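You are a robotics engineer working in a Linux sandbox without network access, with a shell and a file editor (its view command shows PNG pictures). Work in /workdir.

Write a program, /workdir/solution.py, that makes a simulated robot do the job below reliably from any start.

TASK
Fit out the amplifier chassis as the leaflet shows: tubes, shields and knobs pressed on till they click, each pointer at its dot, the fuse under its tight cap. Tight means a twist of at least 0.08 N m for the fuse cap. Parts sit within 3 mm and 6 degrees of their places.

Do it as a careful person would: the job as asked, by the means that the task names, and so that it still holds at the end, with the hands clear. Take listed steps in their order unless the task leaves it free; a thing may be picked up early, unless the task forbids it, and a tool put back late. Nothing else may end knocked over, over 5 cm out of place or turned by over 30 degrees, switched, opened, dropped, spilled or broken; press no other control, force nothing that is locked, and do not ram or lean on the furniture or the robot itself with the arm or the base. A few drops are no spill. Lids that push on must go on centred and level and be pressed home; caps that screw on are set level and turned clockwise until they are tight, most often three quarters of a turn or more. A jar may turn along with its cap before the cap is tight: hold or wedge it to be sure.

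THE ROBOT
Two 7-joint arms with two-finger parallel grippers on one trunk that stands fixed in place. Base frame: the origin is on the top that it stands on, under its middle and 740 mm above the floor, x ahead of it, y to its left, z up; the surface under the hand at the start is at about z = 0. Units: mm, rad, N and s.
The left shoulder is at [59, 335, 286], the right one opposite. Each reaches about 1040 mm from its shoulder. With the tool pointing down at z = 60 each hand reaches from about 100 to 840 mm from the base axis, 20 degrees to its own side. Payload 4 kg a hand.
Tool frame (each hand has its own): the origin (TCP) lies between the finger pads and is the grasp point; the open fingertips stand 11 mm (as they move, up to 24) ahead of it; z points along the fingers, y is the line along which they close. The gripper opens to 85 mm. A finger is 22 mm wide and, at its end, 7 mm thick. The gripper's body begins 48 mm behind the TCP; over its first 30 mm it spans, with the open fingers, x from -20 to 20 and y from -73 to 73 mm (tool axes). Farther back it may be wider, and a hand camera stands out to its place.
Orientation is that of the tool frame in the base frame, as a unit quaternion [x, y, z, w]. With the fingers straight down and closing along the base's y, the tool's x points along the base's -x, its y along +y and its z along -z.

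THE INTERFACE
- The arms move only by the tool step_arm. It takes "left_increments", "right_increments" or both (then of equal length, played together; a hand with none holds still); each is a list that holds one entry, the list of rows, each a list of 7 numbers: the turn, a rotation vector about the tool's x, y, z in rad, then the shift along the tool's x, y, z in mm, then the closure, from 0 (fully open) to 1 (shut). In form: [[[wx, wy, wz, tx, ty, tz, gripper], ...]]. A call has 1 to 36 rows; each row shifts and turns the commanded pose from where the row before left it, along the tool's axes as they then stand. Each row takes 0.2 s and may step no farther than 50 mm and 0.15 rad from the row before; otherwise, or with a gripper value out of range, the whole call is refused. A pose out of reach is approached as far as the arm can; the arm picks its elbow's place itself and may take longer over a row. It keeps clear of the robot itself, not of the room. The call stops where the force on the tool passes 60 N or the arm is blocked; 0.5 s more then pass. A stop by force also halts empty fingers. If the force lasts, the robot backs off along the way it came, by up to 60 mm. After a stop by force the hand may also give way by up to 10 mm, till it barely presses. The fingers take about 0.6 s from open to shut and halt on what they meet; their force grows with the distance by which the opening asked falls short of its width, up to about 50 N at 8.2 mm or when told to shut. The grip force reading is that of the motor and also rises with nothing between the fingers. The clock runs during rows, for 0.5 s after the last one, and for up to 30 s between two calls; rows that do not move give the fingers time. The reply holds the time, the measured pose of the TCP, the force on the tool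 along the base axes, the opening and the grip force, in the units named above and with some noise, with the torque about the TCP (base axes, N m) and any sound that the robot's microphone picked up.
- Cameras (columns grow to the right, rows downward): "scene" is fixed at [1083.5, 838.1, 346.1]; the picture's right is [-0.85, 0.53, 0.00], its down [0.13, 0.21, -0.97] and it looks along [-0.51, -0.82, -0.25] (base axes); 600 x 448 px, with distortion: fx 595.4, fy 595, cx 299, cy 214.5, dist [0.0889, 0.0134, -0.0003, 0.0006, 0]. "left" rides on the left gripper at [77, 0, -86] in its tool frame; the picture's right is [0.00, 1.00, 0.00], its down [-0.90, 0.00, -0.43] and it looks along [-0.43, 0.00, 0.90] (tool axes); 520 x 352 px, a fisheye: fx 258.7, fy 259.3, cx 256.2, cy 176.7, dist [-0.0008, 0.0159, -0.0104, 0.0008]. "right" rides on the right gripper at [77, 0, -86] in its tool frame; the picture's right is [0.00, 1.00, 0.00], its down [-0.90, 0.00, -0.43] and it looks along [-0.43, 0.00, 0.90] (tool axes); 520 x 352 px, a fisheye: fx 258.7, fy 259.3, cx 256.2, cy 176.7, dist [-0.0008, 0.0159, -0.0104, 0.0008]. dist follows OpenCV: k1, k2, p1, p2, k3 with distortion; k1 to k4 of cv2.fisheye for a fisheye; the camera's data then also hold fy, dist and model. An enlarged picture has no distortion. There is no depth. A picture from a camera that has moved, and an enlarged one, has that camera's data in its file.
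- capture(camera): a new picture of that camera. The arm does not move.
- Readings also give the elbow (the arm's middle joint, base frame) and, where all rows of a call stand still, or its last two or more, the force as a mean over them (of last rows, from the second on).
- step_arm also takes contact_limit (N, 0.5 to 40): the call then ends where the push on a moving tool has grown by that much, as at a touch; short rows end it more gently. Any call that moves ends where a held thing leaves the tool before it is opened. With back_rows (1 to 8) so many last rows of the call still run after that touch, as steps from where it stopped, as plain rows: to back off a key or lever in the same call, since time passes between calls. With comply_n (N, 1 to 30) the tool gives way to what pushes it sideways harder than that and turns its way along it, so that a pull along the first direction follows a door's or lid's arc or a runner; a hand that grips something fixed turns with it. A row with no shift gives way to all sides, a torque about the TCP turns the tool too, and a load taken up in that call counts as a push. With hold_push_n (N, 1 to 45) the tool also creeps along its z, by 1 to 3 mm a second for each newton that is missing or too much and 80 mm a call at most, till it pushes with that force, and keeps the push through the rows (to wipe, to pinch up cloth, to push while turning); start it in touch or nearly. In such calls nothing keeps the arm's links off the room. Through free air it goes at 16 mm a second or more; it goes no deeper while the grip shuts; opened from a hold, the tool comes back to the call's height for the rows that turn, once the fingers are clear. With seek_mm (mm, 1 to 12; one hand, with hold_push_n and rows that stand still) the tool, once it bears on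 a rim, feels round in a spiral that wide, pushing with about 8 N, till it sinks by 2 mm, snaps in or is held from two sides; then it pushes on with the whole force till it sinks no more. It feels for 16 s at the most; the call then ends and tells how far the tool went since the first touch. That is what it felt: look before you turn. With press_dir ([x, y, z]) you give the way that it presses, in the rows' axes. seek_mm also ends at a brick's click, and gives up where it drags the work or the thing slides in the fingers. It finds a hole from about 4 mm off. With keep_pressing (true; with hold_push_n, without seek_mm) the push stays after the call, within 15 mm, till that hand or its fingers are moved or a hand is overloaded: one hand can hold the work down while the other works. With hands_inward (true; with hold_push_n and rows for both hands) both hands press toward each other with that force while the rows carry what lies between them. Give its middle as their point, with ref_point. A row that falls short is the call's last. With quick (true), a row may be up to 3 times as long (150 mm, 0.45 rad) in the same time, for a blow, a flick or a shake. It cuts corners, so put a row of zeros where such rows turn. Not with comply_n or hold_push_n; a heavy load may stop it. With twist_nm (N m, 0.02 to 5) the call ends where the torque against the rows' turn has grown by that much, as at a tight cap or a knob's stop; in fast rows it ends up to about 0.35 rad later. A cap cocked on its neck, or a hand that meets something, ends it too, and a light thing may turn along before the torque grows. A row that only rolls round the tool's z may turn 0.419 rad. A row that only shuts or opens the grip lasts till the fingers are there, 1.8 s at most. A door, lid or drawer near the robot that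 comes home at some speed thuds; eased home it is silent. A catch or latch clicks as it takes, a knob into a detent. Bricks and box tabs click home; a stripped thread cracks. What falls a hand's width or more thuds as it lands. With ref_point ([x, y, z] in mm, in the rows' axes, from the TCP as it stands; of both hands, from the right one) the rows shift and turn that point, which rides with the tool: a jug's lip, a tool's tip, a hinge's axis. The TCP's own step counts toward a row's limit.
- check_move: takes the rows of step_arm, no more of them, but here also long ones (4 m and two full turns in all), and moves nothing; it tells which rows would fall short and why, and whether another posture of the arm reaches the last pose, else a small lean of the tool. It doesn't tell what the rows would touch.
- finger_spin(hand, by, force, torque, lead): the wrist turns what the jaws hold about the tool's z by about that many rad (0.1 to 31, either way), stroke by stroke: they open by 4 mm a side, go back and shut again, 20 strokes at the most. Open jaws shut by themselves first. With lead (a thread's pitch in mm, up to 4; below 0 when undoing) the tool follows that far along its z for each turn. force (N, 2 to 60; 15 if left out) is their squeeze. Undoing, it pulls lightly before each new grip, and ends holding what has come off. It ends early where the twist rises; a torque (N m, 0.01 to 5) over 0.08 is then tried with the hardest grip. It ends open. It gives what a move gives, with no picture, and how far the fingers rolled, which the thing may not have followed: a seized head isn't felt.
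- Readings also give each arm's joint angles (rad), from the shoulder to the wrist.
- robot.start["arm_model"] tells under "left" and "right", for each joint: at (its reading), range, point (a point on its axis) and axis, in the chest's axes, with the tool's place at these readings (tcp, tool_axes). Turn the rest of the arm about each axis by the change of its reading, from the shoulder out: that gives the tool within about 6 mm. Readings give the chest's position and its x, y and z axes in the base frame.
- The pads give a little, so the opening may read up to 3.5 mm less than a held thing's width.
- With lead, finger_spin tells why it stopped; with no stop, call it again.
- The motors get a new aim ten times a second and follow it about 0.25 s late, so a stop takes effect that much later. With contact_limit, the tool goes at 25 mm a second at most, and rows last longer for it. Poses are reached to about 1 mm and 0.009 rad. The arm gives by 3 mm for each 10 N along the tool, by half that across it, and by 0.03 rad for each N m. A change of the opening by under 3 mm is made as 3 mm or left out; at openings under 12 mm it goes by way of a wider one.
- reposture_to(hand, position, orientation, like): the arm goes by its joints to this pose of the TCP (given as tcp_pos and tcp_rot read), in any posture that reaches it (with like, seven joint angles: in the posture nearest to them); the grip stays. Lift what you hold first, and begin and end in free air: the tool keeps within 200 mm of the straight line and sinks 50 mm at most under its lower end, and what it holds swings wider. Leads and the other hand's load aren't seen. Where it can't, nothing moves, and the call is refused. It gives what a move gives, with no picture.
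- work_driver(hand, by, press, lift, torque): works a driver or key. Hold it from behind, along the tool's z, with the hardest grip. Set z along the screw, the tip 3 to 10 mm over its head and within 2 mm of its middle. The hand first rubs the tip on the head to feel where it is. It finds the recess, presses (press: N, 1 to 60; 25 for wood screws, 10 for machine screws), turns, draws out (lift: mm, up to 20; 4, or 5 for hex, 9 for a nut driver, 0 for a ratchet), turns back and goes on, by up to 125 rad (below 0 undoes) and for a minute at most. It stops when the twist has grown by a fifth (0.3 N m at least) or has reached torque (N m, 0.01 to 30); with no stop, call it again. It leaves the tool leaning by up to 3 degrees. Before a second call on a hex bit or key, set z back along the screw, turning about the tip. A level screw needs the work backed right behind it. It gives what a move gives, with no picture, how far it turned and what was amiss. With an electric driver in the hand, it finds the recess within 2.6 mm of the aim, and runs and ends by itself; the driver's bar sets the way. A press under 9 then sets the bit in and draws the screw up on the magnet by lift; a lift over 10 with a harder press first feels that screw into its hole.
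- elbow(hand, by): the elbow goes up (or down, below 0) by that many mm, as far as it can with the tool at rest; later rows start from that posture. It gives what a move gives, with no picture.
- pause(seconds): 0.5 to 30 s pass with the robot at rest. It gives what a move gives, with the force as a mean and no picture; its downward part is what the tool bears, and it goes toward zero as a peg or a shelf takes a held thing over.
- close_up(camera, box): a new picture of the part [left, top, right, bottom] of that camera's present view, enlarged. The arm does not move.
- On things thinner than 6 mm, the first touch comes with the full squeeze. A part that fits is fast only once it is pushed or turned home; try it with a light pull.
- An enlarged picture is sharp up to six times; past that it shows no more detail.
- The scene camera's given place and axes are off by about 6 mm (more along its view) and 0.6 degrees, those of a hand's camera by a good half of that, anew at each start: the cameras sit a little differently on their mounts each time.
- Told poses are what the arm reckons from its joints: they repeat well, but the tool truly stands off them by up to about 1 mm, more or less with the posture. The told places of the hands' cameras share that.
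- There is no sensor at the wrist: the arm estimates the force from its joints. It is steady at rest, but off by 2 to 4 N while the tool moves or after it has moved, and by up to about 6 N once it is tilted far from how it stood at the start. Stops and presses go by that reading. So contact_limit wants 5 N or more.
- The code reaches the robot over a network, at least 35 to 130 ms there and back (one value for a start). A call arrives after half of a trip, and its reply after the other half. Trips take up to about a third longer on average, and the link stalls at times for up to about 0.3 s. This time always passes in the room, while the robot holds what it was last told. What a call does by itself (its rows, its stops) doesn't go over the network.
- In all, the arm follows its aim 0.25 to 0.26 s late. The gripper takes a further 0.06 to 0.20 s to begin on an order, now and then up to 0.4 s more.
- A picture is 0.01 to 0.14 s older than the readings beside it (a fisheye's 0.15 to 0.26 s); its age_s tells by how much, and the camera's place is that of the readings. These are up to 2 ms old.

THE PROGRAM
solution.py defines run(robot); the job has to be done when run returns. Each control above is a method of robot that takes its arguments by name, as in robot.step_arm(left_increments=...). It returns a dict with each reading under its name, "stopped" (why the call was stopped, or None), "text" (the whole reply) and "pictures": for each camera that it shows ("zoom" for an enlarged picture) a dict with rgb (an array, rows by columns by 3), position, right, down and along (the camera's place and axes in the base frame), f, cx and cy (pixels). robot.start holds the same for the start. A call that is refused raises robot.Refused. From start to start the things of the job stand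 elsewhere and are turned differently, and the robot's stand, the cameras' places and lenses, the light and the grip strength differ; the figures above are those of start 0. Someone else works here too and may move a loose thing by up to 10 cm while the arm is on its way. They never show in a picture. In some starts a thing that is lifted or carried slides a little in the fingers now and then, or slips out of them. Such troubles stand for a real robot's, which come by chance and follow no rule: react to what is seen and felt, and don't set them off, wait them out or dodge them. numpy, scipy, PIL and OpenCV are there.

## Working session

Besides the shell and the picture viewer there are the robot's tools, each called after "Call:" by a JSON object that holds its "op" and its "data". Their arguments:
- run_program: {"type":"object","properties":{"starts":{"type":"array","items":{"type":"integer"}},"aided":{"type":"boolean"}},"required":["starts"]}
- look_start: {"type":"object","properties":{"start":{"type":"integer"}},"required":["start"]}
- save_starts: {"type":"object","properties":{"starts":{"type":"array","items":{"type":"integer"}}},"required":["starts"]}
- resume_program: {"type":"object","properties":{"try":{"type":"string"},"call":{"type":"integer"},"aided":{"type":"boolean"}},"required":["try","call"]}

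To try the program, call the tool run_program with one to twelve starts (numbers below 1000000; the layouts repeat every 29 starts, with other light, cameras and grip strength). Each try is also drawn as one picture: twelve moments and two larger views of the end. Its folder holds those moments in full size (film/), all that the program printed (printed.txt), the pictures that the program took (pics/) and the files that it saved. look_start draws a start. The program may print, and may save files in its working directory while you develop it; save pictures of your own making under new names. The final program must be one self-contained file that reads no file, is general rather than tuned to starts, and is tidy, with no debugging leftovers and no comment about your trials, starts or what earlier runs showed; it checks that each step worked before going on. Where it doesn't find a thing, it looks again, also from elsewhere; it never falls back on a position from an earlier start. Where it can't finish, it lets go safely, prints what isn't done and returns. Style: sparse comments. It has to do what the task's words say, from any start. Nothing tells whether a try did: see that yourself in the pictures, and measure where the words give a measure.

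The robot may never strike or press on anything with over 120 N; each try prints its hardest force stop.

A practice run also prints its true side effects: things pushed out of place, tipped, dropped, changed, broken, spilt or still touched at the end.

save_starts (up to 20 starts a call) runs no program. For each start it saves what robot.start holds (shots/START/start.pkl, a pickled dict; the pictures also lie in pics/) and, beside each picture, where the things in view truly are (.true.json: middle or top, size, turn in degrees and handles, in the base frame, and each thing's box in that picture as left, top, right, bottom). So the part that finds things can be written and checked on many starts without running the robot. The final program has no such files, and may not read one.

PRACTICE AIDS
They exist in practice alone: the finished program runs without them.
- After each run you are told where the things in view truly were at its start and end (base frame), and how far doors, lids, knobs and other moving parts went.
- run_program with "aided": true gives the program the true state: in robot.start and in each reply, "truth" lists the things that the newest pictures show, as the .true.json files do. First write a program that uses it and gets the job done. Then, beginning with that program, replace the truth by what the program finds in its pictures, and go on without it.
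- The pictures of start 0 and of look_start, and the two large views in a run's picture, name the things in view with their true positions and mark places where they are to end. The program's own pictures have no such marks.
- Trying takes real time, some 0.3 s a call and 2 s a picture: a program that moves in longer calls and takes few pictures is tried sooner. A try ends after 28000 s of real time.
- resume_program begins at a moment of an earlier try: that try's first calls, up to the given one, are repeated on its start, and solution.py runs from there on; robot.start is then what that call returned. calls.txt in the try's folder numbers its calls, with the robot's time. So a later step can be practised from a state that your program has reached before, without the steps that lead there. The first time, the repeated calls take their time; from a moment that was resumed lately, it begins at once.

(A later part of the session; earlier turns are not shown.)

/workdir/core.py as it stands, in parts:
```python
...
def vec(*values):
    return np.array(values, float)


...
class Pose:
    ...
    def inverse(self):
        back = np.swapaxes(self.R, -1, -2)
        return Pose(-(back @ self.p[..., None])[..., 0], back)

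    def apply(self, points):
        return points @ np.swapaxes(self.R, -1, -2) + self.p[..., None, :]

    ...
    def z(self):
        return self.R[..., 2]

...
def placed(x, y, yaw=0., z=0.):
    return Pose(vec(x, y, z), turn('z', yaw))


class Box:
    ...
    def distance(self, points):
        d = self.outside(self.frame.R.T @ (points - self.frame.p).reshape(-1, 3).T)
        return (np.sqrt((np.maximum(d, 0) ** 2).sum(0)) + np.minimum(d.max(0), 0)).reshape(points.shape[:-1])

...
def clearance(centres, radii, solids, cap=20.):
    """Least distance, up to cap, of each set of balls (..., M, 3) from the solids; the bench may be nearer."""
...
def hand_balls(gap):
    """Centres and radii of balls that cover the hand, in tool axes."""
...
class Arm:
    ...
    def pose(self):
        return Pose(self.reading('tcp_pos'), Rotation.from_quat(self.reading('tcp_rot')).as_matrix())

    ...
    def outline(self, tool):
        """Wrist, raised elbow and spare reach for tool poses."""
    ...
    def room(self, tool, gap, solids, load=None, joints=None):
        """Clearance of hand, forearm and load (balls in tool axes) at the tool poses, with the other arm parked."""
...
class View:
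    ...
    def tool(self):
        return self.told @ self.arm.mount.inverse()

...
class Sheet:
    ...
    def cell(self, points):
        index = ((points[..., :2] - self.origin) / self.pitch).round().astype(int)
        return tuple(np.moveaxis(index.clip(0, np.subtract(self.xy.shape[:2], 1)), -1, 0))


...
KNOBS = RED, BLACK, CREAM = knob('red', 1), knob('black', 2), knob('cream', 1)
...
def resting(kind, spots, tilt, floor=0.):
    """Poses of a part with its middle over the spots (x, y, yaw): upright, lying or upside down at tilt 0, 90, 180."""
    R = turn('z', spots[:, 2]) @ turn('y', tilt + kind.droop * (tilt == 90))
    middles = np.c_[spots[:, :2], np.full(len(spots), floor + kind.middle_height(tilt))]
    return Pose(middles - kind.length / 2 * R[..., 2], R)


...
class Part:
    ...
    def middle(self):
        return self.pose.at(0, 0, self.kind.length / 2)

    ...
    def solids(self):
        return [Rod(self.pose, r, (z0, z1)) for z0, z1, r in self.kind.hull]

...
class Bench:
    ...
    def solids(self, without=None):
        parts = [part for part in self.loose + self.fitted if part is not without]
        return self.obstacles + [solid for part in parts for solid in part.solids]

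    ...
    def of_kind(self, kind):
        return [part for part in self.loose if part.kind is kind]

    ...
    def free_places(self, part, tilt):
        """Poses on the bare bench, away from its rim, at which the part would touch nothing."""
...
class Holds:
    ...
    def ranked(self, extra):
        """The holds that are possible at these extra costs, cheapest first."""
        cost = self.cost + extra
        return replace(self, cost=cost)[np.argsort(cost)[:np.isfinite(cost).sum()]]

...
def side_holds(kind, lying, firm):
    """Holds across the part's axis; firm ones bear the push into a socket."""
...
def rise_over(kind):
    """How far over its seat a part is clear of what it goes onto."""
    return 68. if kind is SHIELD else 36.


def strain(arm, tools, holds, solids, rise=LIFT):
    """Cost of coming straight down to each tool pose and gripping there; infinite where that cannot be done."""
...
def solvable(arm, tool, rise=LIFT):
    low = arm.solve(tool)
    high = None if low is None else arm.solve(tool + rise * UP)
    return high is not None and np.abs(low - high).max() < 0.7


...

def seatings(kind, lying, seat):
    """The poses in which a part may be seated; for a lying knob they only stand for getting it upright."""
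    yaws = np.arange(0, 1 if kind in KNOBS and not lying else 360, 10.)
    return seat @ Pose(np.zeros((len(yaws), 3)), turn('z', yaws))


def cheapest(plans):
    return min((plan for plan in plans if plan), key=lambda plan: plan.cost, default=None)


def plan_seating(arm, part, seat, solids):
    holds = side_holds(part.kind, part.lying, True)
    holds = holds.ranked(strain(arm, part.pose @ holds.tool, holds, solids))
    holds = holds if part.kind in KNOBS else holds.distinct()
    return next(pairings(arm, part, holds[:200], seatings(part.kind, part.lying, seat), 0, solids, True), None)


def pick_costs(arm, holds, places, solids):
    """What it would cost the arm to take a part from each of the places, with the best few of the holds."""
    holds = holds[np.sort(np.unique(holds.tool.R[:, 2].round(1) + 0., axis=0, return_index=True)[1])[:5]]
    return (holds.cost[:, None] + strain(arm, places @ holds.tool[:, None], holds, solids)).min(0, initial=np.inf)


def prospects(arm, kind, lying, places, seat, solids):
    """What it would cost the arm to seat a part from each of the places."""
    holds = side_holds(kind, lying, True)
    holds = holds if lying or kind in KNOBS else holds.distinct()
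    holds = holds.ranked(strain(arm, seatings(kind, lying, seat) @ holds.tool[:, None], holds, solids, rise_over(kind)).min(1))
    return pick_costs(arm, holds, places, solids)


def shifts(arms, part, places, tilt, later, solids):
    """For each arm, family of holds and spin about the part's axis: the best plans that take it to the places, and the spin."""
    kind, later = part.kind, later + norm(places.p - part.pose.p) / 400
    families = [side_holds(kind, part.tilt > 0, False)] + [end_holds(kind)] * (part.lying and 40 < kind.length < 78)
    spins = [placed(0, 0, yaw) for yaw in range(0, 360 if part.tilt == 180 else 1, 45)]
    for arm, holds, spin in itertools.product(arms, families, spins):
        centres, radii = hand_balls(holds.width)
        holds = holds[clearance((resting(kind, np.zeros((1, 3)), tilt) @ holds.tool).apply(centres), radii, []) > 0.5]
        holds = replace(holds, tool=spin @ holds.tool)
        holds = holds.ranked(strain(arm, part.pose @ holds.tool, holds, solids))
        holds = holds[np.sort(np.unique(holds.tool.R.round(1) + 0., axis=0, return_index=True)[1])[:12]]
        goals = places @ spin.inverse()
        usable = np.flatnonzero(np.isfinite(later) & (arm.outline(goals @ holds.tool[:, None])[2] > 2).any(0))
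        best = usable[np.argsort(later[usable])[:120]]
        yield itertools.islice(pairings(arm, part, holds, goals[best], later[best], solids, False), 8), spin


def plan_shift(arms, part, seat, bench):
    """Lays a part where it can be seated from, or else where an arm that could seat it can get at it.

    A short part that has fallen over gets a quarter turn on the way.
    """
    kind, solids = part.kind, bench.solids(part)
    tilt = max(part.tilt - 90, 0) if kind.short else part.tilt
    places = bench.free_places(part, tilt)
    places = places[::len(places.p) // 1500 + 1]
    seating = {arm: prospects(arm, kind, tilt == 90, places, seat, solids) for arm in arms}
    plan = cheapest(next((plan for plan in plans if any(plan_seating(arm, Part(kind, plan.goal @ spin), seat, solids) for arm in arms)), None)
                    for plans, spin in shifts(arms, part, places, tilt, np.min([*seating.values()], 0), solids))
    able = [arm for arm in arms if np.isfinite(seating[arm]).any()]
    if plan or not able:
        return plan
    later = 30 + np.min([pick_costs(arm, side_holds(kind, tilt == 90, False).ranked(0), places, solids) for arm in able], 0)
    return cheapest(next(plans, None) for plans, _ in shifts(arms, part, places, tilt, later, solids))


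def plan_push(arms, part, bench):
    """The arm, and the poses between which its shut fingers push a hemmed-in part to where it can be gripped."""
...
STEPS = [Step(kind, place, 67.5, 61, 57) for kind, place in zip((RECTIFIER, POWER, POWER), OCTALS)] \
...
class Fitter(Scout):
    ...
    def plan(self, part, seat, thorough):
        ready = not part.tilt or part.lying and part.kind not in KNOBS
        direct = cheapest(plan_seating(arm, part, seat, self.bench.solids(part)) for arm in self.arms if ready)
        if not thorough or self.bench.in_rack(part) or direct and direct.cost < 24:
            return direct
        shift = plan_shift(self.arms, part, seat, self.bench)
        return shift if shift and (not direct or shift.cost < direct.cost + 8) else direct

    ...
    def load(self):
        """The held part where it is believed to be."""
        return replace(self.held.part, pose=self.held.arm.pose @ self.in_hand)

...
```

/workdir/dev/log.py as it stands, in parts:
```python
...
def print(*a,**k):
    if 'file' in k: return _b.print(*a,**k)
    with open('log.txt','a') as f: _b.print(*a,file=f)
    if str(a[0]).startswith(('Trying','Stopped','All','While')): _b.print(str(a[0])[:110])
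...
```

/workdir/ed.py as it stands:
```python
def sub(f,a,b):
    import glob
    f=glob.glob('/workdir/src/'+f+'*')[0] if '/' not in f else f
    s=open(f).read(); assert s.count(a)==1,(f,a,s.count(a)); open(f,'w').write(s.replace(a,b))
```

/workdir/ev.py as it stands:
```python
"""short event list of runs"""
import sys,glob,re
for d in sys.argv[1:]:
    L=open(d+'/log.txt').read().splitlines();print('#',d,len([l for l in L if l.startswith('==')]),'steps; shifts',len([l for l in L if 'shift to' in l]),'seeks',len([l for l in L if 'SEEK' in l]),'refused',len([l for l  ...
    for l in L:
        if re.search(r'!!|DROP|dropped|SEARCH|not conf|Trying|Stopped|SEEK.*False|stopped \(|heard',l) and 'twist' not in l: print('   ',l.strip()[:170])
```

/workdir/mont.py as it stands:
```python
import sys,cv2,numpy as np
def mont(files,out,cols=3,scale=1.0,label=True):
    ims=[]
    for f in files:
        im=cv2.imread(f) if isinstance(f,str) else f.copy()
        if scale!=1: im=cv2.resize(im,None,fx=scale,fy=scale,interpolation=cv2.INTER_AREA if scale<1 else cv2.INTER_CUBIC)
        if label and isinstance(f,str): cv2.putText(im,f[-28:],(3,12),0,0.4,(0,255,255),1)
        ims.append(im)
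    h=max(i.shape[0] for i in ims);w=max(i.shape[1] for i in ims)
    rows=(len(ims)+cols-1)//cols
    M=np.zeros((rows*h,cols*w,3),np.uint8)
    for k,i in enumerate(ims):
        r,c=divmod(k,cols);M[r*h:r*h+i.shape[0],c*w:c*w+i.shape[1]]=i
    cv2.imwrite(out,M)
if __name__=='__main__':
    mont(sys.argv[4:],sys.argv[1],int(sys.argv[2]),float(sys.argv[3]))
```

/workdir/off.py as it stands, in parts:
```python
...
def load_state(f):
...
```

```bash
cd /workdir && cat build.py; ls dev* hooks* 2>/dev/null
```

```text
import glob,sys
src=''.join(open(f).read() for f in sorted(glob.glob('/workdir/src/*.py')))
open('/workdir/core.py','w').write(src)
for f in sys.argv[1:]: src+='\n\n'+open('/workdir/dev/'+f+'.py').read()
open('/workdir/solution.py','w').write(src.rstrip()+'\n')
dev:
drops.py
drops.txt
exp.py
fusedata.py
hooks.py
log.py
phys.py
res.txt
resume.py
survey.py
```

```bash
cd /workdir; export OMP_NUM_THREADS=1 OPENBLAS_NUM_THREADS=1; python3 ev.py runs/038_start305 | cut -c1-200 | head -60; cat mapb.py; python3 mapb.py runs/038_start305/s0697.pkl
```

```text
# runs/038_start305 14 steps; shifts 2 seeks 6 refused 0 strokes 1102 ['== black knob call 648 cpu 94']
    [pick] rectifier tube [ 1.  -3.2  0.1] tilt 93 / 92.0 yaw 0 !!
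    SEEK 439 5 False
    SEEK 445 7 False
    call 608 ['stopped (left hand): the held thing left the tool; the commanded pose ']
    Trying again: the arm was held up on its way.
    DROP 608 black knob from [606. 809.  10.] at [650. 706.  82.] seats True
    dropped now [] seen [([712.0, 715.0, 10.0], 0, 0.7), ([635.0, 713.0, 10.0], 180, 0.63)]
    SEARCH 656 92
    Trying again: no black knob could be taken.
    SEARCH 704 112
    Trying again: no black knob could be taken.
    SEARCH 753 132
    Trying again: no black knob could be taken.
    SEARCH 801 152
    Trying again: no black knob could be taken.
    SEARCH 850 172
    Trying again: no black knob could be taken.
    SEARCH 899 192
    Trying again: no black knob could be taken.
    SEARCH 947 212
    Trying again: no black knob could be taken.
    SEARCH 996 232
    Trying again: no black knob could be taken.
    SEARCH 1044 252
    Trying again: no black knob could be taken.
    SEARCH 1092 272
    Trying again: no black knob could be taken.
    SEARCH 1141 292
    Trying again: no black knob could be taken.
    SEARCH 1189 312
    Trying again: no black knob could be taken.
    not confirmed black knob [404. 569.  12.] 0.5 view 334 []
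    Trying again: a black knob is not where it was.
    SEARCH 1261 339
    Trying again: no black knob could be taken.
    Stopped: no black knob could be taken. Not done: black knob, cream knob.
from off import *
def draw_map(b,extra=(),k=.8):
    y0=b.chassis.p[1]+640;W,H=int(1400*k),int(800*k);im=np.full((H,W,3),255,'u1')
    px=lambda p:(int((y0-p[1])*k),int((1000-p[0])*k))
    xy=b.sheet.xy
    for m,c in((b.top,(215,235,215)),(b.clutter[0].away<1,(170,170,250))):
        for p in xy[m]: cv2.circle(im,px(p),2,c,-1)
    for s in b.fixtures:
        C=cv2.convexHull(np.array([px(c) for c in s.corners()]));cv2.polylines(im,[C],True,(90,90,90),1)
    for p in b.loose+b.fitted:
        col=(200,80,0) if p.kind is SHIELD else (0,0,0)
        cv2.line(im,px(p.pose.p),px(p.pose.at(0,0,p.kind.length)),col,int(p.kind.radius*k*1.2));cv2.circle(im,px(p.pose.p),2,(0,255,255),-1)
    for p,c in extra: cv2.circle(im,px(p),2,c,-1)
    for x in range(300,1000,100): cv2.putText(im,str(x),(2,px((x,0))[1]),0,.35,0)
    for y in range(-700,1200,100): cv2.putText(im,str(y),(px((0,y))[0]-10,10),0,.35,0)
    return im
if __name__=='__main__':
    import sys
    mont([draw_map(load_state(f).bench) for f in sys.argv[1:]],'v/m.png',1,1)
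```

View /workdir/v/m.png

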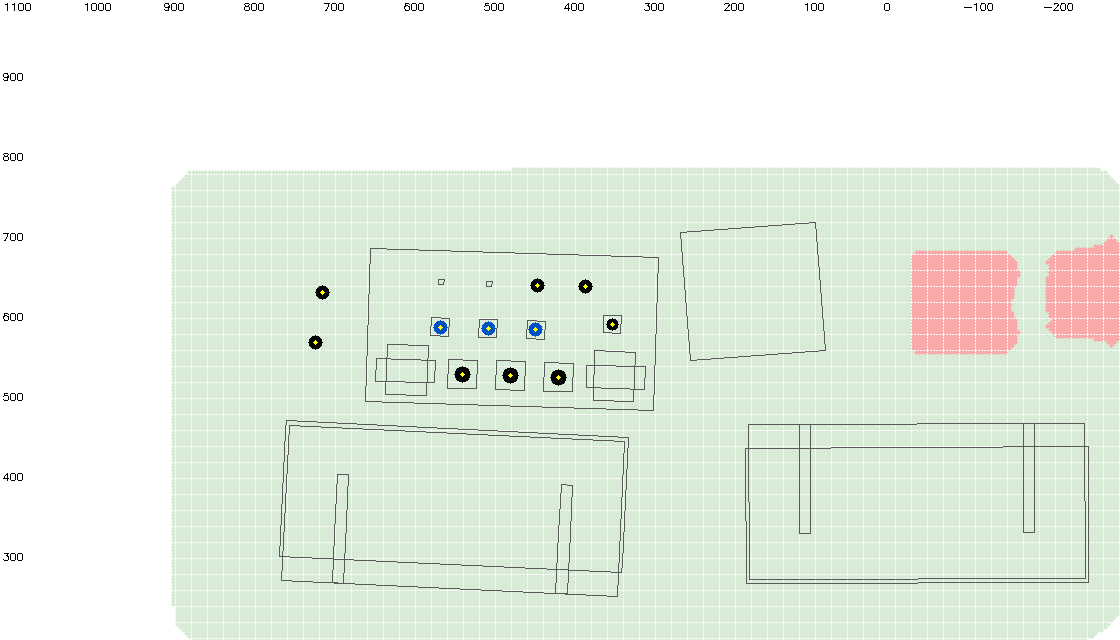

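```bash
cd /workdir && cat > t68.py <<'E'
from off import *
import time
F=load_state('runs/038_start305/s0697.pkl');b=F.bench
for p in b.loose: print(p.kind.name,p.middle,p.tilt,p.score)
print([a.side for a in F.arms])
step=STEPS[len(b.fitted)];seat=b.chassis@placed(*step.place,180,step.seated)
part=b.of_kind(BLACK)[0];arm=F.arms[0];solids=b.solids(part)
t=time.time();print(F.plan(part,seat,True),time.time()-t)
kind=BLACK;tilt=90
places=b.free_places(part,tilt);print(len(places.p));places=places[::len(places.p)//1500+1]
seating=prospects(arm,kind,True,places,seat,solids);print('finite',np.isfinite(seating).sum())
holds=side_holds(kind,True,True);print(len(holds.cost))
c=strain(arm,seatings(kind,True,seat)@holds.tool[:,None],holds,solids,rise_over(kind));print('seat holds',np.isfinite(c.min(1)).sum())
h=side_holds(kind,True,False);print('side',len(h.cost))
centres,radii=hand_balls(h.width)
h=h[clearance((resting(kind,np.zeros((1,3)),tilt)@h.tool).apply(centres),radii,[])>0.5];print(len(h.cost))
for yaw in range(0,360,45):
    hh=replace(h,tool=placed(0,0,yaw)@h.tool);s=strain(arm,part.pose@hh.tool,hh,solids)
    T=part.pose@hh.tool
    print(yaw,np.isfinite(s).sum(),'slack ok',(arm.outline(T)[2]>2).sum(),'room',arm.room(T,h.opening,solids).max(), 'tilts',np.unique(np.degrees(np.arccos(-T.z[np.isfinite(s),2])).round()))
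E
export OMP_NUM_THREADS=1 OPENBLAS_NUM_THREADS=1; python3 t68.py; grep -n "not confirmed\|inspect\|SEARCH\|no plan\|choose" runs/038_start305/log.txt | head -20; tail -30 runs/038_start305/log.txt | cut -c1-200
```

```text
cream knob [572.   722.68   9.5 ] 0 0.8241160147421891
black knob [634.5  714.18   9.5 ] 180 0.6728388428688049
['left']
None 2.037348508834839
2974
finite 0
186
seat holds 92
side 4284
1276
0 0 slack ok 0 room 13.077473842107544 tilts []
45 0 slack ok 28 room -13.085191686839437 tilts []
90 0 slack ok 992 room -4.023706074728857 tilts []
135 0 slack ok 902 room -25.716907587851598 tilts []
180 0 slack ok 1064 room -1.3711065383586885 tilts []
225 8 slack ok 438 room 10.332937701163992 tilts [45.]
270 0 slack ok 0 room -17.007897099651593 tilts []
315 0 slack ok 0 room 10.868338938056354 tilts []
109:   SEARCH 656 92
111:   SEARCH 704 112
113:   SEARCH 753 132
115:   SEARCH 801 152
117:   SEARCH 850 172
119:   SEARCH 899 192
121:   SEARCH 947 212
123:   SEARCH 996 232
125:   SEARCH 1044 252
127:   SEARCH 1092 272
129:   SEARCH 1141 292
131:   SEARCH 1189 312
133:   not confirmed black knob [404. 569.  12.] 0.5 view 334 []
135:   SEARCH 1261 339
== black knob call 648 cpu 94
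   SEARCH 656 92
Trying again: no black knob could be taken.
   SEARCH 704 112
Trying again: no black knob could be taken.
   SEARCH 753 132
Trying again: no black knob could be taken.
   SEARCH 801 152
Trying again: no black knob could be taken.
   SEARCH 850 172
Trying again: no black knob could be taken.
   SEARCH 899 192
Trying again: no black knob could be taken.
   SEARCH 947 212
Trying again: no black knob could be taken.
   SEARCH 996 232
Trying again: no black knob could be taken.
   SEARCH 1044 252
Trying again: no black knob could be taken.
   SEARCH 1092 272
Trying again: no black knob could be taken.
   SEARCH 1141 292
Trying again: no black knob could be taken.
   SEARCH 1189 312
Trying again: no black knob could be taken.
   not confirmed black knob [404. 569.  12.] 0.5 view 334 []
Trying again: a black knob is not where it was.
   SEARCH 1261 339
Trying again: no black knob could be taken.
Stopped: no black knob could be taken. Not done: black knob, cream knob.
```

```bash
cd /workdir && cat > t69.py <<'E'
from off import *
import time
F=load_state('runs/038_start305/s0697.pkl');b=F.bench
step=STEPS[len(b.fitted)];seat=b.chassis@placed(*step.place,180,step.seated)
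part=b.of_kind(BLACK)[0];arm=F.arms[0];solids=b.solids(part)
kind=BLACK
places=b.free_places(part,90);print(len(places.p))
holds=side_holds(kind,True,True)
holds=holds.ranked(strain(arm,seatings(kind,True,seat)@holds.tool[:,None],holds,solids,rise_over(kind)).min(1))
def desc(h):
    T=resting(kind,np.zeros((1,3)),90)@h.tool
    return np.degrees(np.arccos(-T.z[:,2])).round(),T.R[:,2,0].round(2),T.p[:,2].round(1)
first=holds[np.sort(np.unique(holds.tool.R[:,2].round(1)+0.,axis=0,return_index=True)[1])]
print(desc(first),first.cost)
c,r=hand_balls(first.width);print(clearance((resting(kind,np.zeros((1,3)),90)@first.tool).apply(c),r,[]))
print(np.isfinite(strain(arm,places@first.tool[:,None],first,solids)).sum(1))
h=side_holds(kind,True,False)
ok=(clearance((resting(kind,np.zeros((1,3)),90)@h.tool).apply(c),r,[])>0.5)&(clearance((resting(kind,np.zeros((1,3)),0)@h.tool).apply(c),r,[])>0.5)
h=h[ok].ranked(0);print(len(h.cost))
first=h[np.sort(np.unique(h.tool.R[:,2].round(1)+0.,axis=0,return_index=True)[1])]
print(desc(first),first.cost)
print(np.isfinite(strain(arm,places@first.tool[:,None],first,solids)).sum(1))
h=side_holds(kind,True,False)
ok=(clearance((resting(kind,np.zeros((1,3)),90)@h.tool).apply(c),r,[])>0.5)&(clearance((resting(kind,np.zeros((1,3)),180)@h.tool).apply(c),r,[])>0.5)
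h=h[ok].ranked(0);print(len(h.cost))
first=h[np.sort(np.unique(h.tool.R[:,2].round(1)+0.,axis=0,return_index=True)[1])]
print(desc(first),first.cost)
E
export OMP_NUM_THREADS=1 OPENBLAS_NUM_THREADS=1; python3 t69.py; cat t51.py
```

```text
2974
(array([56., 66., 51., 61., 66., 51., 46., 46., 36., 31.]), array([-0.83, -0.91, -0.78,  0.87,  0.91,  0.78, -0.72,  0.72, -0.59, -0.52]), array([23.9, 21.3, 24.8, 22.6, 21.3, 24.8, 25.5, 25.5, 26.1, 26.1])) [11.69 12.02 12.24 12.33 12.52 13.12 13.87 14.86 18.4  19.57]
[ -57.41 -154.49   -9.56   -0.37    0.02   -0.77   -1.62   -1.62   -4.54   -6.61]
[0 0 0 0 0 0 0 0 0 0]
17
(array([21., 36., 51.]), array([-0.36, -0.59,  0.78]), array([28.7, 28.5, 26.6])) [ 8.09 11.6  15.62]
[767 456 303]
79
(array([ 9., 24., 39., 39.]), array([-0.16, -0.41,  0.63, -0.63]), array([28.8, 29.7, 28.3, 28.3])) [ 7.19  9.59 12.18 12.18]
from off import *
import sys,time
for d in sys.argv[1:]:
    S=sorted(glob.glob(d+'/s0*.pkl'));out=[];seen=set()
    for f in S:
        try: F=load_state(f)
        except Exception: continue
        b=F.bench;n=len(b.fitted)
        if n in seen or n>=len(STEPS): continue
        seen.add(n);step=STEPS[n];seat=b.chassis@placed(*step.place,180,step.seated)
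        P=[p for p in b.of_kind(step.kind) if p.score>.4 and not b.foreign[b.sheet.cell(p.middle)]or p.kind is SHIELD]
        if len(P)!=1 or not P[0].lying: continue
        p=P[0];pl=F.plan(p,seat,True)
        out.append(f"{p.kind.name[:6]}{p.middle[:2].round().astype(int).tolist()} "+('NONE' if not pl else f"{pl.arm.side[0]}{'S' if pl.seats else 'h'}{pl.cost:.0f}"+('' if pl.seats else str(pl.goal.p[:2].round().astype(int).tolist()))))
    print(d[5:],' | '.join(out),flush=True)
```

```bash
cd /workdir && cat > e3.py <<'E'
from ed import sub
sub('60','''def seatings(kind, lying, seat):
    """The poses in which a part may be seated; for a lying knob they only stand for getting it upright."""
    yaws = np.arange(0, 1 if kind in KNOBS and not lying else 360, 10.)
''','''def seatings(kind, seat):
    """The poses in which a part may be seated."""
    yaws = np.arange(0, 1 if kind in KNOBS else 360, 10.)
''')
sub('60','seatings(part.kind, part.lying, seat)','seatings(part.kind, seat)')
sub('60','seatings(kind, lying, seat) @','seatings(kind, seat) @')
sub('60','''def shifts(arms, part''','''def off_bench(holds, kind, tilt):
    """The holds that keep the hand off the bench while the part rests at this tilt."""
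    centres, radii = hand_balls(holds.width)
    return holds[clearance((resting(kind, np.zeros((1, 3)), tilt) @ holds.tool).apply(centres), radii, []) > 0.5]


def shifts(arms, part''')
sub('60','''    spins = [placed(0, 0, yaw) for yaw in range(0, 360 if part.tilt == 180 else 1, 45)]
    for arm, holds, spin in itertools.product(arms, families, spins):
        centres, radii = hand_balls(holds.width)
        holds = holds[clearance((resting(kind, np.zeros((1, 3)), tilt) @ holds.tool).apply(centres), radii, []) > 0.5]
''','''    families = [off_bench(off_bench(holds, kind, part.tilt), kind, tilt) for holds in families]
    spins = [placed(0, 0, yaw) for yaw in range(0, 360 if part.tilt == 180 else 1, 20)]
    for arm, holds, spin in itertools.product(arms, families, spins):
''')
sub('60','''    places = places[::len(places.p) // 1500 + 1]
    seating = {arm: prospects(arm, kind, tilt == 90, places, seat, solids) for arm in arms}
    plan = cheapest(next((plan for plan in plans if any(plan_seating(arm, Part(kind, plan.goal @ spin), seat, solids) for arm in arms)), None)
                    for plans, spin in shifts(arms, part, places, tilt, np.min([*seating.values()], 0), solids))
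    able = [arm for arm in arms if np.isfinite(seating[arm]).any()]
    if plan or not able:
        return plan
    later = 30 + np.min([pick_costs(arm, side_holds(kind, tilt == 90, False).ranked(0), places, solids) for arm in able], 0)
    return cheapest(next(plans, None) for plans, _ in shifts(arms, part, places, tilt, later, solids))
''','''    places, holds, able = places[::len(places.p) // 1500 + 1], side_holds(kind, tilt == 90, False), arms
    if kind.short and tilt:
        holds = off_bench(off_bench(holds, kind, tilt), kind, 0)
    else:
        seating = {arm: prospects(arm, kind, tilt == 90, places, seat, solids) for arm in arms}
        plan = cheapest(next((plan for plan in plans if any(plan_seating(arm, Part(kind, plan.goal), seat, solids) for arm in arms)), None)
                        for plans in shifts(arms, part, places, tilt, np.min([*seating.values()], 0), solids))
        able = [arm for arm in arms if np.isfinite(seating[arm]).any()]
        if plan or not able:
            return plan
    later = 30 + np.min([pick_costs(arm, holds.ranked(0), places, solids) for arm in able], 0)
    return cheapest(next(plans, None) for plans in shifts(arms, part, places, tilt, later, solids))
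''')
sub('60','''solids, False), 8), spin
''','''solids, False), 8)
''')
sub('60','''the best plans that take it to the places, and the spin."""''','''the best plans that take it to the places."""''')
E
python3 e3.py && python3 build.py hooks log && cat > t70.py <<'E'
from off import *
import time,sys
def state_for(layout,n):
    for d in sorted(glob.glob('runs/0[23]*_start*'),reverse=True):
        if int(d.split('start')[-1])%29!=layout or d[5:8] in('032','037') or d[5:8]<'028': continue
        for f in sorted(glob.glob(d+'/s[0-9]*.pkl')):
            try: dd=pickle.load(open(f,'rb'))
            except Exception: continue
            if len(dd['fitted'])==n: return f
def chain(F,part,step):
    b=F.bench;seat=b.chassis@placed(*step.place,180,step.seated);out=[]
    b.loose.append(part)
    for _ in range(5):
        pl=F.plan(part,seat,True)
        if not pl:
            pu=plan_push(F.arms,part,b) if part.lying else None
            out.append('push' if pu else 'NONE');break
        out.append(f'{pl.arm.side[0]}{pl.cost:.0f}')
        if pl.seats: out.append('ok');break
        part.pose=pl.goal
    b.loose.remove(part);return out
if __name__=='__main__':
  rng=np.random.default_rng(int(sys.argv[1]))
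  for layout in map(int,sys.argv[2:]):
    n=int(rng.integers(10,15));f=state_for(layout,n)
    if not f: print(layout,'no state');continue
    F=load_state(f);b=F.bench;step=STEPS[n];own=b.of_kind(step.kind)
    if not own: continue
    b.loose.remove(own[0])
    for tilt in (90,180,90,180):
        while 1:
            xy=own[0].middle[:2]+rng.normal(size=2)*60
            p=Part(step.kind,resting(step.kind,np.array([[*xy,rng.uniform(0,360)]]),tilt)[0],.7)
            if ndimage.binary_erosion(b.top,iterations=4)[b.sheet.cell(p.middle)] and min(s.distance(p.middle[None])[0] for s in b.solids())>15: break
        t=time.time();o=chain(F,p,step)
        print(layout,step.kind.name,tilt,xy.round(),'chassis',b.chassis.inverse().apply(vec(*xy,0)[None])[0,:2].round(),o,round(time.time()-t),flush=True)
E
export OMP_NUM_THREADS=1 OPENBLAS_NUM_THREADS=1; python3 t68.py 2>&1 | head -4 | cut -c1-300; (timeout 500 python3 t70.py 0 $(seq 0 2 28) > /tmp/a.txt 2>&1 &  timeout 500 python3 t70.py 1 $(seq 1 2 28) > /tmp/b.txt 2>&1; wait); cat /tmp/a.txt /tmp/b.txt | grep -c "'ok'"; cat /tmp/a.txt /tmp/b.txt | grep -v "'ok'"
```

```text
cream knob [572.   722.68   9.5 ] 0 0.8241160147421891
black knob [634.5  714.18   9.5 ] 180 0.6728388428688049
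['left']
Plan(arm=<core.Arm object at 0x7fef65effb60>, part=Part(kind=Kind(name='black knob', count=2, hull=((0, 4, 14), (4, 19, 12)), skin=((0, 3.2, None), (0, 14, 'black'), (3.5, 14, 'black'), (4, 11.7, 'black'), (19, 11, 'black'), (19, 0, 'black')), waist=(6, 19, 23), droop=6.0), pose=Pose(p=array([634.5 
42
0 cream knob 180 [625. 262.] chassis [-28. 242.] ['l60', 'push'] 8
0 cream knob 90 [619. 243.] chassis [-33. 223.] ['push'] 5
2 black knob 180 [776. 230.] chassis [138. 161.] ['l67', 'push'] 8
2 black knob 180 [757. 265.] chassis [127. 199.] ['l62', 'push'] 7
4 cream knob 180 [765. 404.] chassis [ 64. 335.] ['l60', 'push'] 3
6 black knob 90 [569. 654.] chassis [-80. 237.] ['push'] 6
6 black knob 180 [587. 649.] chassis [-62. 232.] ['l60', 'push'] 8
6 black knob 90 [574. 768.] chassis [-76. 351.] ['push'] 5
6 black knob 180 [508. 701.] chassis [-141.  283.] ['l60', 'push'] 7
8 no state
10 fuse cap 180 [550. 388.] chassis [-80. 361.] ['l53', 'push'] 10
10 fuse cap 180 [802. 396.] chassis [172. 377.] ['l53', 'push'] 9
12 fuse cap 180 [730. 362.] chassis [ 81. 342.] ['l53', 'push'] 16
12 fuse cap 180 [676. 322.] chassis [ 21. 310.] ['l60', 'push'] 10
14 black knob 90 [869. 158.] chassis [166.  89.] ['push'] 4
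14 black knob 180 [797. 300.] chassis [ 94. 231.] ['l66', 'push'] 9
14 black knob 90 [844. 335.] chassis [141. 266.] ['push'] 5
14 black knob 180 [837. 208.] chassis [134. 139.] ['NONE'] 2
16 red knob 90 [567. 361.] chassis [-128.  342.] ['push'] 8
16 red knob 180 [674. 425.] chassis [-18. 399.] ['l60', 'push'] 10
16 red knob 180 [677. 368.] chassis [-17. 342.] ['l60', 'push'] 9
18 red knob 180 [727. 351.] chassis [ 37. 332.] ['l60', 'push'] 10
20 red knob 180 [601. 297.] chassis [-66. 225.] ['l62', 'push'] 7
20 red knob 180 [651. 408.] chassis [-15. 336.] ['l60', 'push'] 8
24 red knob 90 [688. 392.] chassis [ 69. 380.] ['push'] 6
24 red knob 180 [749. 425.] chassis [131. 411.] ['l60', 'push'] 6
24 red knob 180 [726. 290.] chassis [105. 277.] ['l62', 'push'] 9
26 fuse cap 180 [721. 806.] chassis [ 42. 328.] ['l55', 'push'] 6
26 fuse cap 90 [686. 784.] chassis [  7. 305.] ['push'] 4
26 fuse cap 180 [647. 859.] chassis [-33. 378.] ['l55', 'push'] 6
28 fuse cap 180 [603. 742.] chassis [ -43. -223.] ['l58', 'push'] 4
28 fuse cap 90 [488. 780.] chassis [  73. -258.] ['push'] 3
28 fuse cap 180 [653. 900.] chassis [ -90. -381.] ['l57', 'push'] 5
1 black knob 90 [584. 869.] chassis [-57. 410.] ['push'] 3
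1 black knob 180 [589. 876.] chassis [-52. 417.] ['l60', 'push'] 4
1 black knob 90 [570. 871.] chassis [-72. 412.] ['push'] 2
1 black knob 180 [536. 882.] chassis [-105.  422.] ['l60', 'push'] 6
3 black knob 90 [736. 863.] chassis [117. 359.] ['push'] 4
3 black knob 180 [748. 875.] chassis [128. 372.] ['l63', 'push'] 6
3 black knob 90 [731. 893.] chassis [108. 388.] ['push'] 3
3 black knob 180 [633. 882.] chassis [ 12. 365.] ['l63', 'push'] 4
5 black knob 180 [745. 402.] chassis [ 92. 383.] ['l60', 'push'] 7
5 black knob 180 [778. 286.] chassis [125. 267.] ['l60', 'push'] 8
7 fuse cap 180 [790. 380.] chassis [ 36. 309.] ['l55', 'push'] 11
7 fuse cap 180 [815. 325.] chassis [ 63. 254.] ['l55', 'push'] 9
9 no state
11 no state
13 black knob 180 [752. 609.] chassis [146. 192.] ['NONE'] 1
13 black knob 180 [782. 569.] chassis [174. 152.] ['l68', 'push'] 5
15 fuse cap 90 [612. 723.] chassis [ 16. 247.] ['push'] 7
17 black knob 180 [856. 314.] chassis [194. 225.] ['l60', 'push'] 7
19 red knob 90 [701. 672.] chassis [ 15. 309.] ['push'] 5
19 red knob 180 [537. 755.] chassis [-157.  372.] ['l60', 'push'] 7
19 red knob 90 [587. 658.] chassis [-97. 282.] ['push'] 6
19 red knob 180 [679. 652.] chassis [ -5. 285.] ['l61', 'push'] 9
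21 fuse cap 90 [746. 303.] chassis [ 63. 295.] ['push'] 7
21 fuse cap 180 [752. 341.] chassis [ 70. 333.] ['l55', 'push'] 12
23 black knob 90 [723. 667.] chassis [-17. 268.] ['push'] 4
23 black knob 90 [861. 683.] chassis [121. 277.] ['push'] 3
23 black knob 180 [805. 661.] chassis [ 63. 258.] ['l67', 'push'] 5
25 black knob 180 [637. 279.] chassis [-52. 277.] ['l60', 'push'] 8
27 black knob 90 [598. 698.] chassis [-31. 241.] ['push'] 5
27 black knob 180 [712. 660.] chassis [ 81. 199.] ['NONE'] 1
27 black knob 90 [768. 738.] chassis [141. 274.] ['push'] 3
27 black knob 180 [739. 662.] chassis [108. 200.] ['NONE'] 1
```

```bash
cd /workdir && cat > t71.py <<'E'
from t70 import *
F=load_state(state_for(4,14));b=F.bench;step=STEPS[14];kind=step.kind
b.loose.remove(b.of_kind(kind)[0])
seat=b.chassis@placed(*step.place,180,step.seated)
part=Part(kind,resting(kind,np.array([[765,404,0.]]),180)[0],.7);b.loose.append(part)
pl=F.plan(part,seat,True);part.pose=pl.goal;print(part.middle,part.tilt,part.spot,part.floor)
solids=b.solids(part)
places=b.free_places(part,0);places=places[::len(places.p)//1500+1]
print(len(places.p))
for arm in F.arms:
    s=prospects(arm,kind,False,places,seat,solids);print(arm.side,np.isfinite(s).sum())
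    h=side_holds(kind,True,False);h=off_bench(off_bench(h,kind,90),kind,0);print(len(h.cost))
    c=strain(arm,part.pose@h.tool,h,solids);print(c)
    h=h.ranked(c)
    if len(h.cost):
        T=places@h.tool[:,None]
        st=strain(arm,T,h,solids);print(np.isfinite(st).sum(1),np.isfinite(st+s).sum(1))
        print([solvable(arm,part.pose@h.tool[i]) for i in range(len(h.cost))])
E
export OMP_NUM_THREADS=1 OPENBLAS_NUM_THREADS=1; python3 t71.py; cat /tmp/a.txt /tmp/b.txt | grep "'ok'" | head -20
```

```text
[680.   431.28  12.2 ] 90 [680.   431.28 100.  ] 0.0
1446
left 767
17
[inf inf inf inf inf inf inf inf inf inf inf inf inf inf inf inf inf]
right 0
17
[inf inf inf inf inf inf inf inf inf inf inf inf inf inf inf inf inf]
0 cream knob 90 [649. 279.] chassis [ -4. 259.] ['l30', 'l12', 'ok'] 3
0 cream knob 180 [624. 221.] chassis [-28. 201.] ['l60', 'l27', 'l12', 'ok'] 5
2 black knob 90 [730. 295.] chassis [106. 235.] ['l40', 'l13', 'ok'] 3
2 black knob 90 [743. 287.] chassis [117. 224.] ['l29', 'l13', 'ok'] 2
4 cream knob 90 [695. 386.] chassis [ -7. 316.] ['l30', 'l13', 'ok'] 1
4 cream knob 180 [739. 377.] chassis [ 37. 307.] ['l60', 'l30', 'l13', 'ok'] 3
4 cream knob 90 [664. 277.] chassis [-38. 208.] ['l28', 'l13', 'ok'] 1
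10 fuse cap 90 [652. 404.] chassis [ 22. 381.] ['l14', 'ok'] 0
10 fuse cap 90 [742. 347.] chassis [114. 327.] ['l17', 'ok'] 0
12 fuse cap 90 [691. 330.] chassis [ 37. 315.] ['l30', 'l15', 'ok'] 5
12 fuse cap 90 [818. 416.] chassis [175. 383.] ['l40', 'l15', 'ok'] 5
16 red knob 90 [510. 419.] chassis [-181.  403.] ['l35', 'r14', 'ok'] 4
18 red knob 90 [763. 324.] chassis [ 76. 310.] ['l42', 'l13', 'ok'] 3
18 red knob 90 [713. 345.] chassis [ 24. 325.] ['l39', 'l13', 'ok'] 4
18 red knob 180 [762. 340.] chassis [ 73. 325.] ['l60', 'l29', 'l13', 'ok'] 8
20 red knob 90 [627. 368.] chassis [-40. 296.] ['l29', 'l13', 'ok'] 3
20 red knob 90 [651. 450.] chassis [-15. 378.] ['l29', 'l13', 'ok'] 3
22 black knob 90 [654. 313.] chassis [-47. 244.] ['l41', 'l15', 'ok'] 2
22 black knob 180 [707. 365.] chassis [  6. 295.] ['l60', 'l38', 'l15', 'ok'] 4
22 black knob 90 [744. 359.] chassis [ 43. 289.] ['l31', 'l15', 'ok'] 3
```

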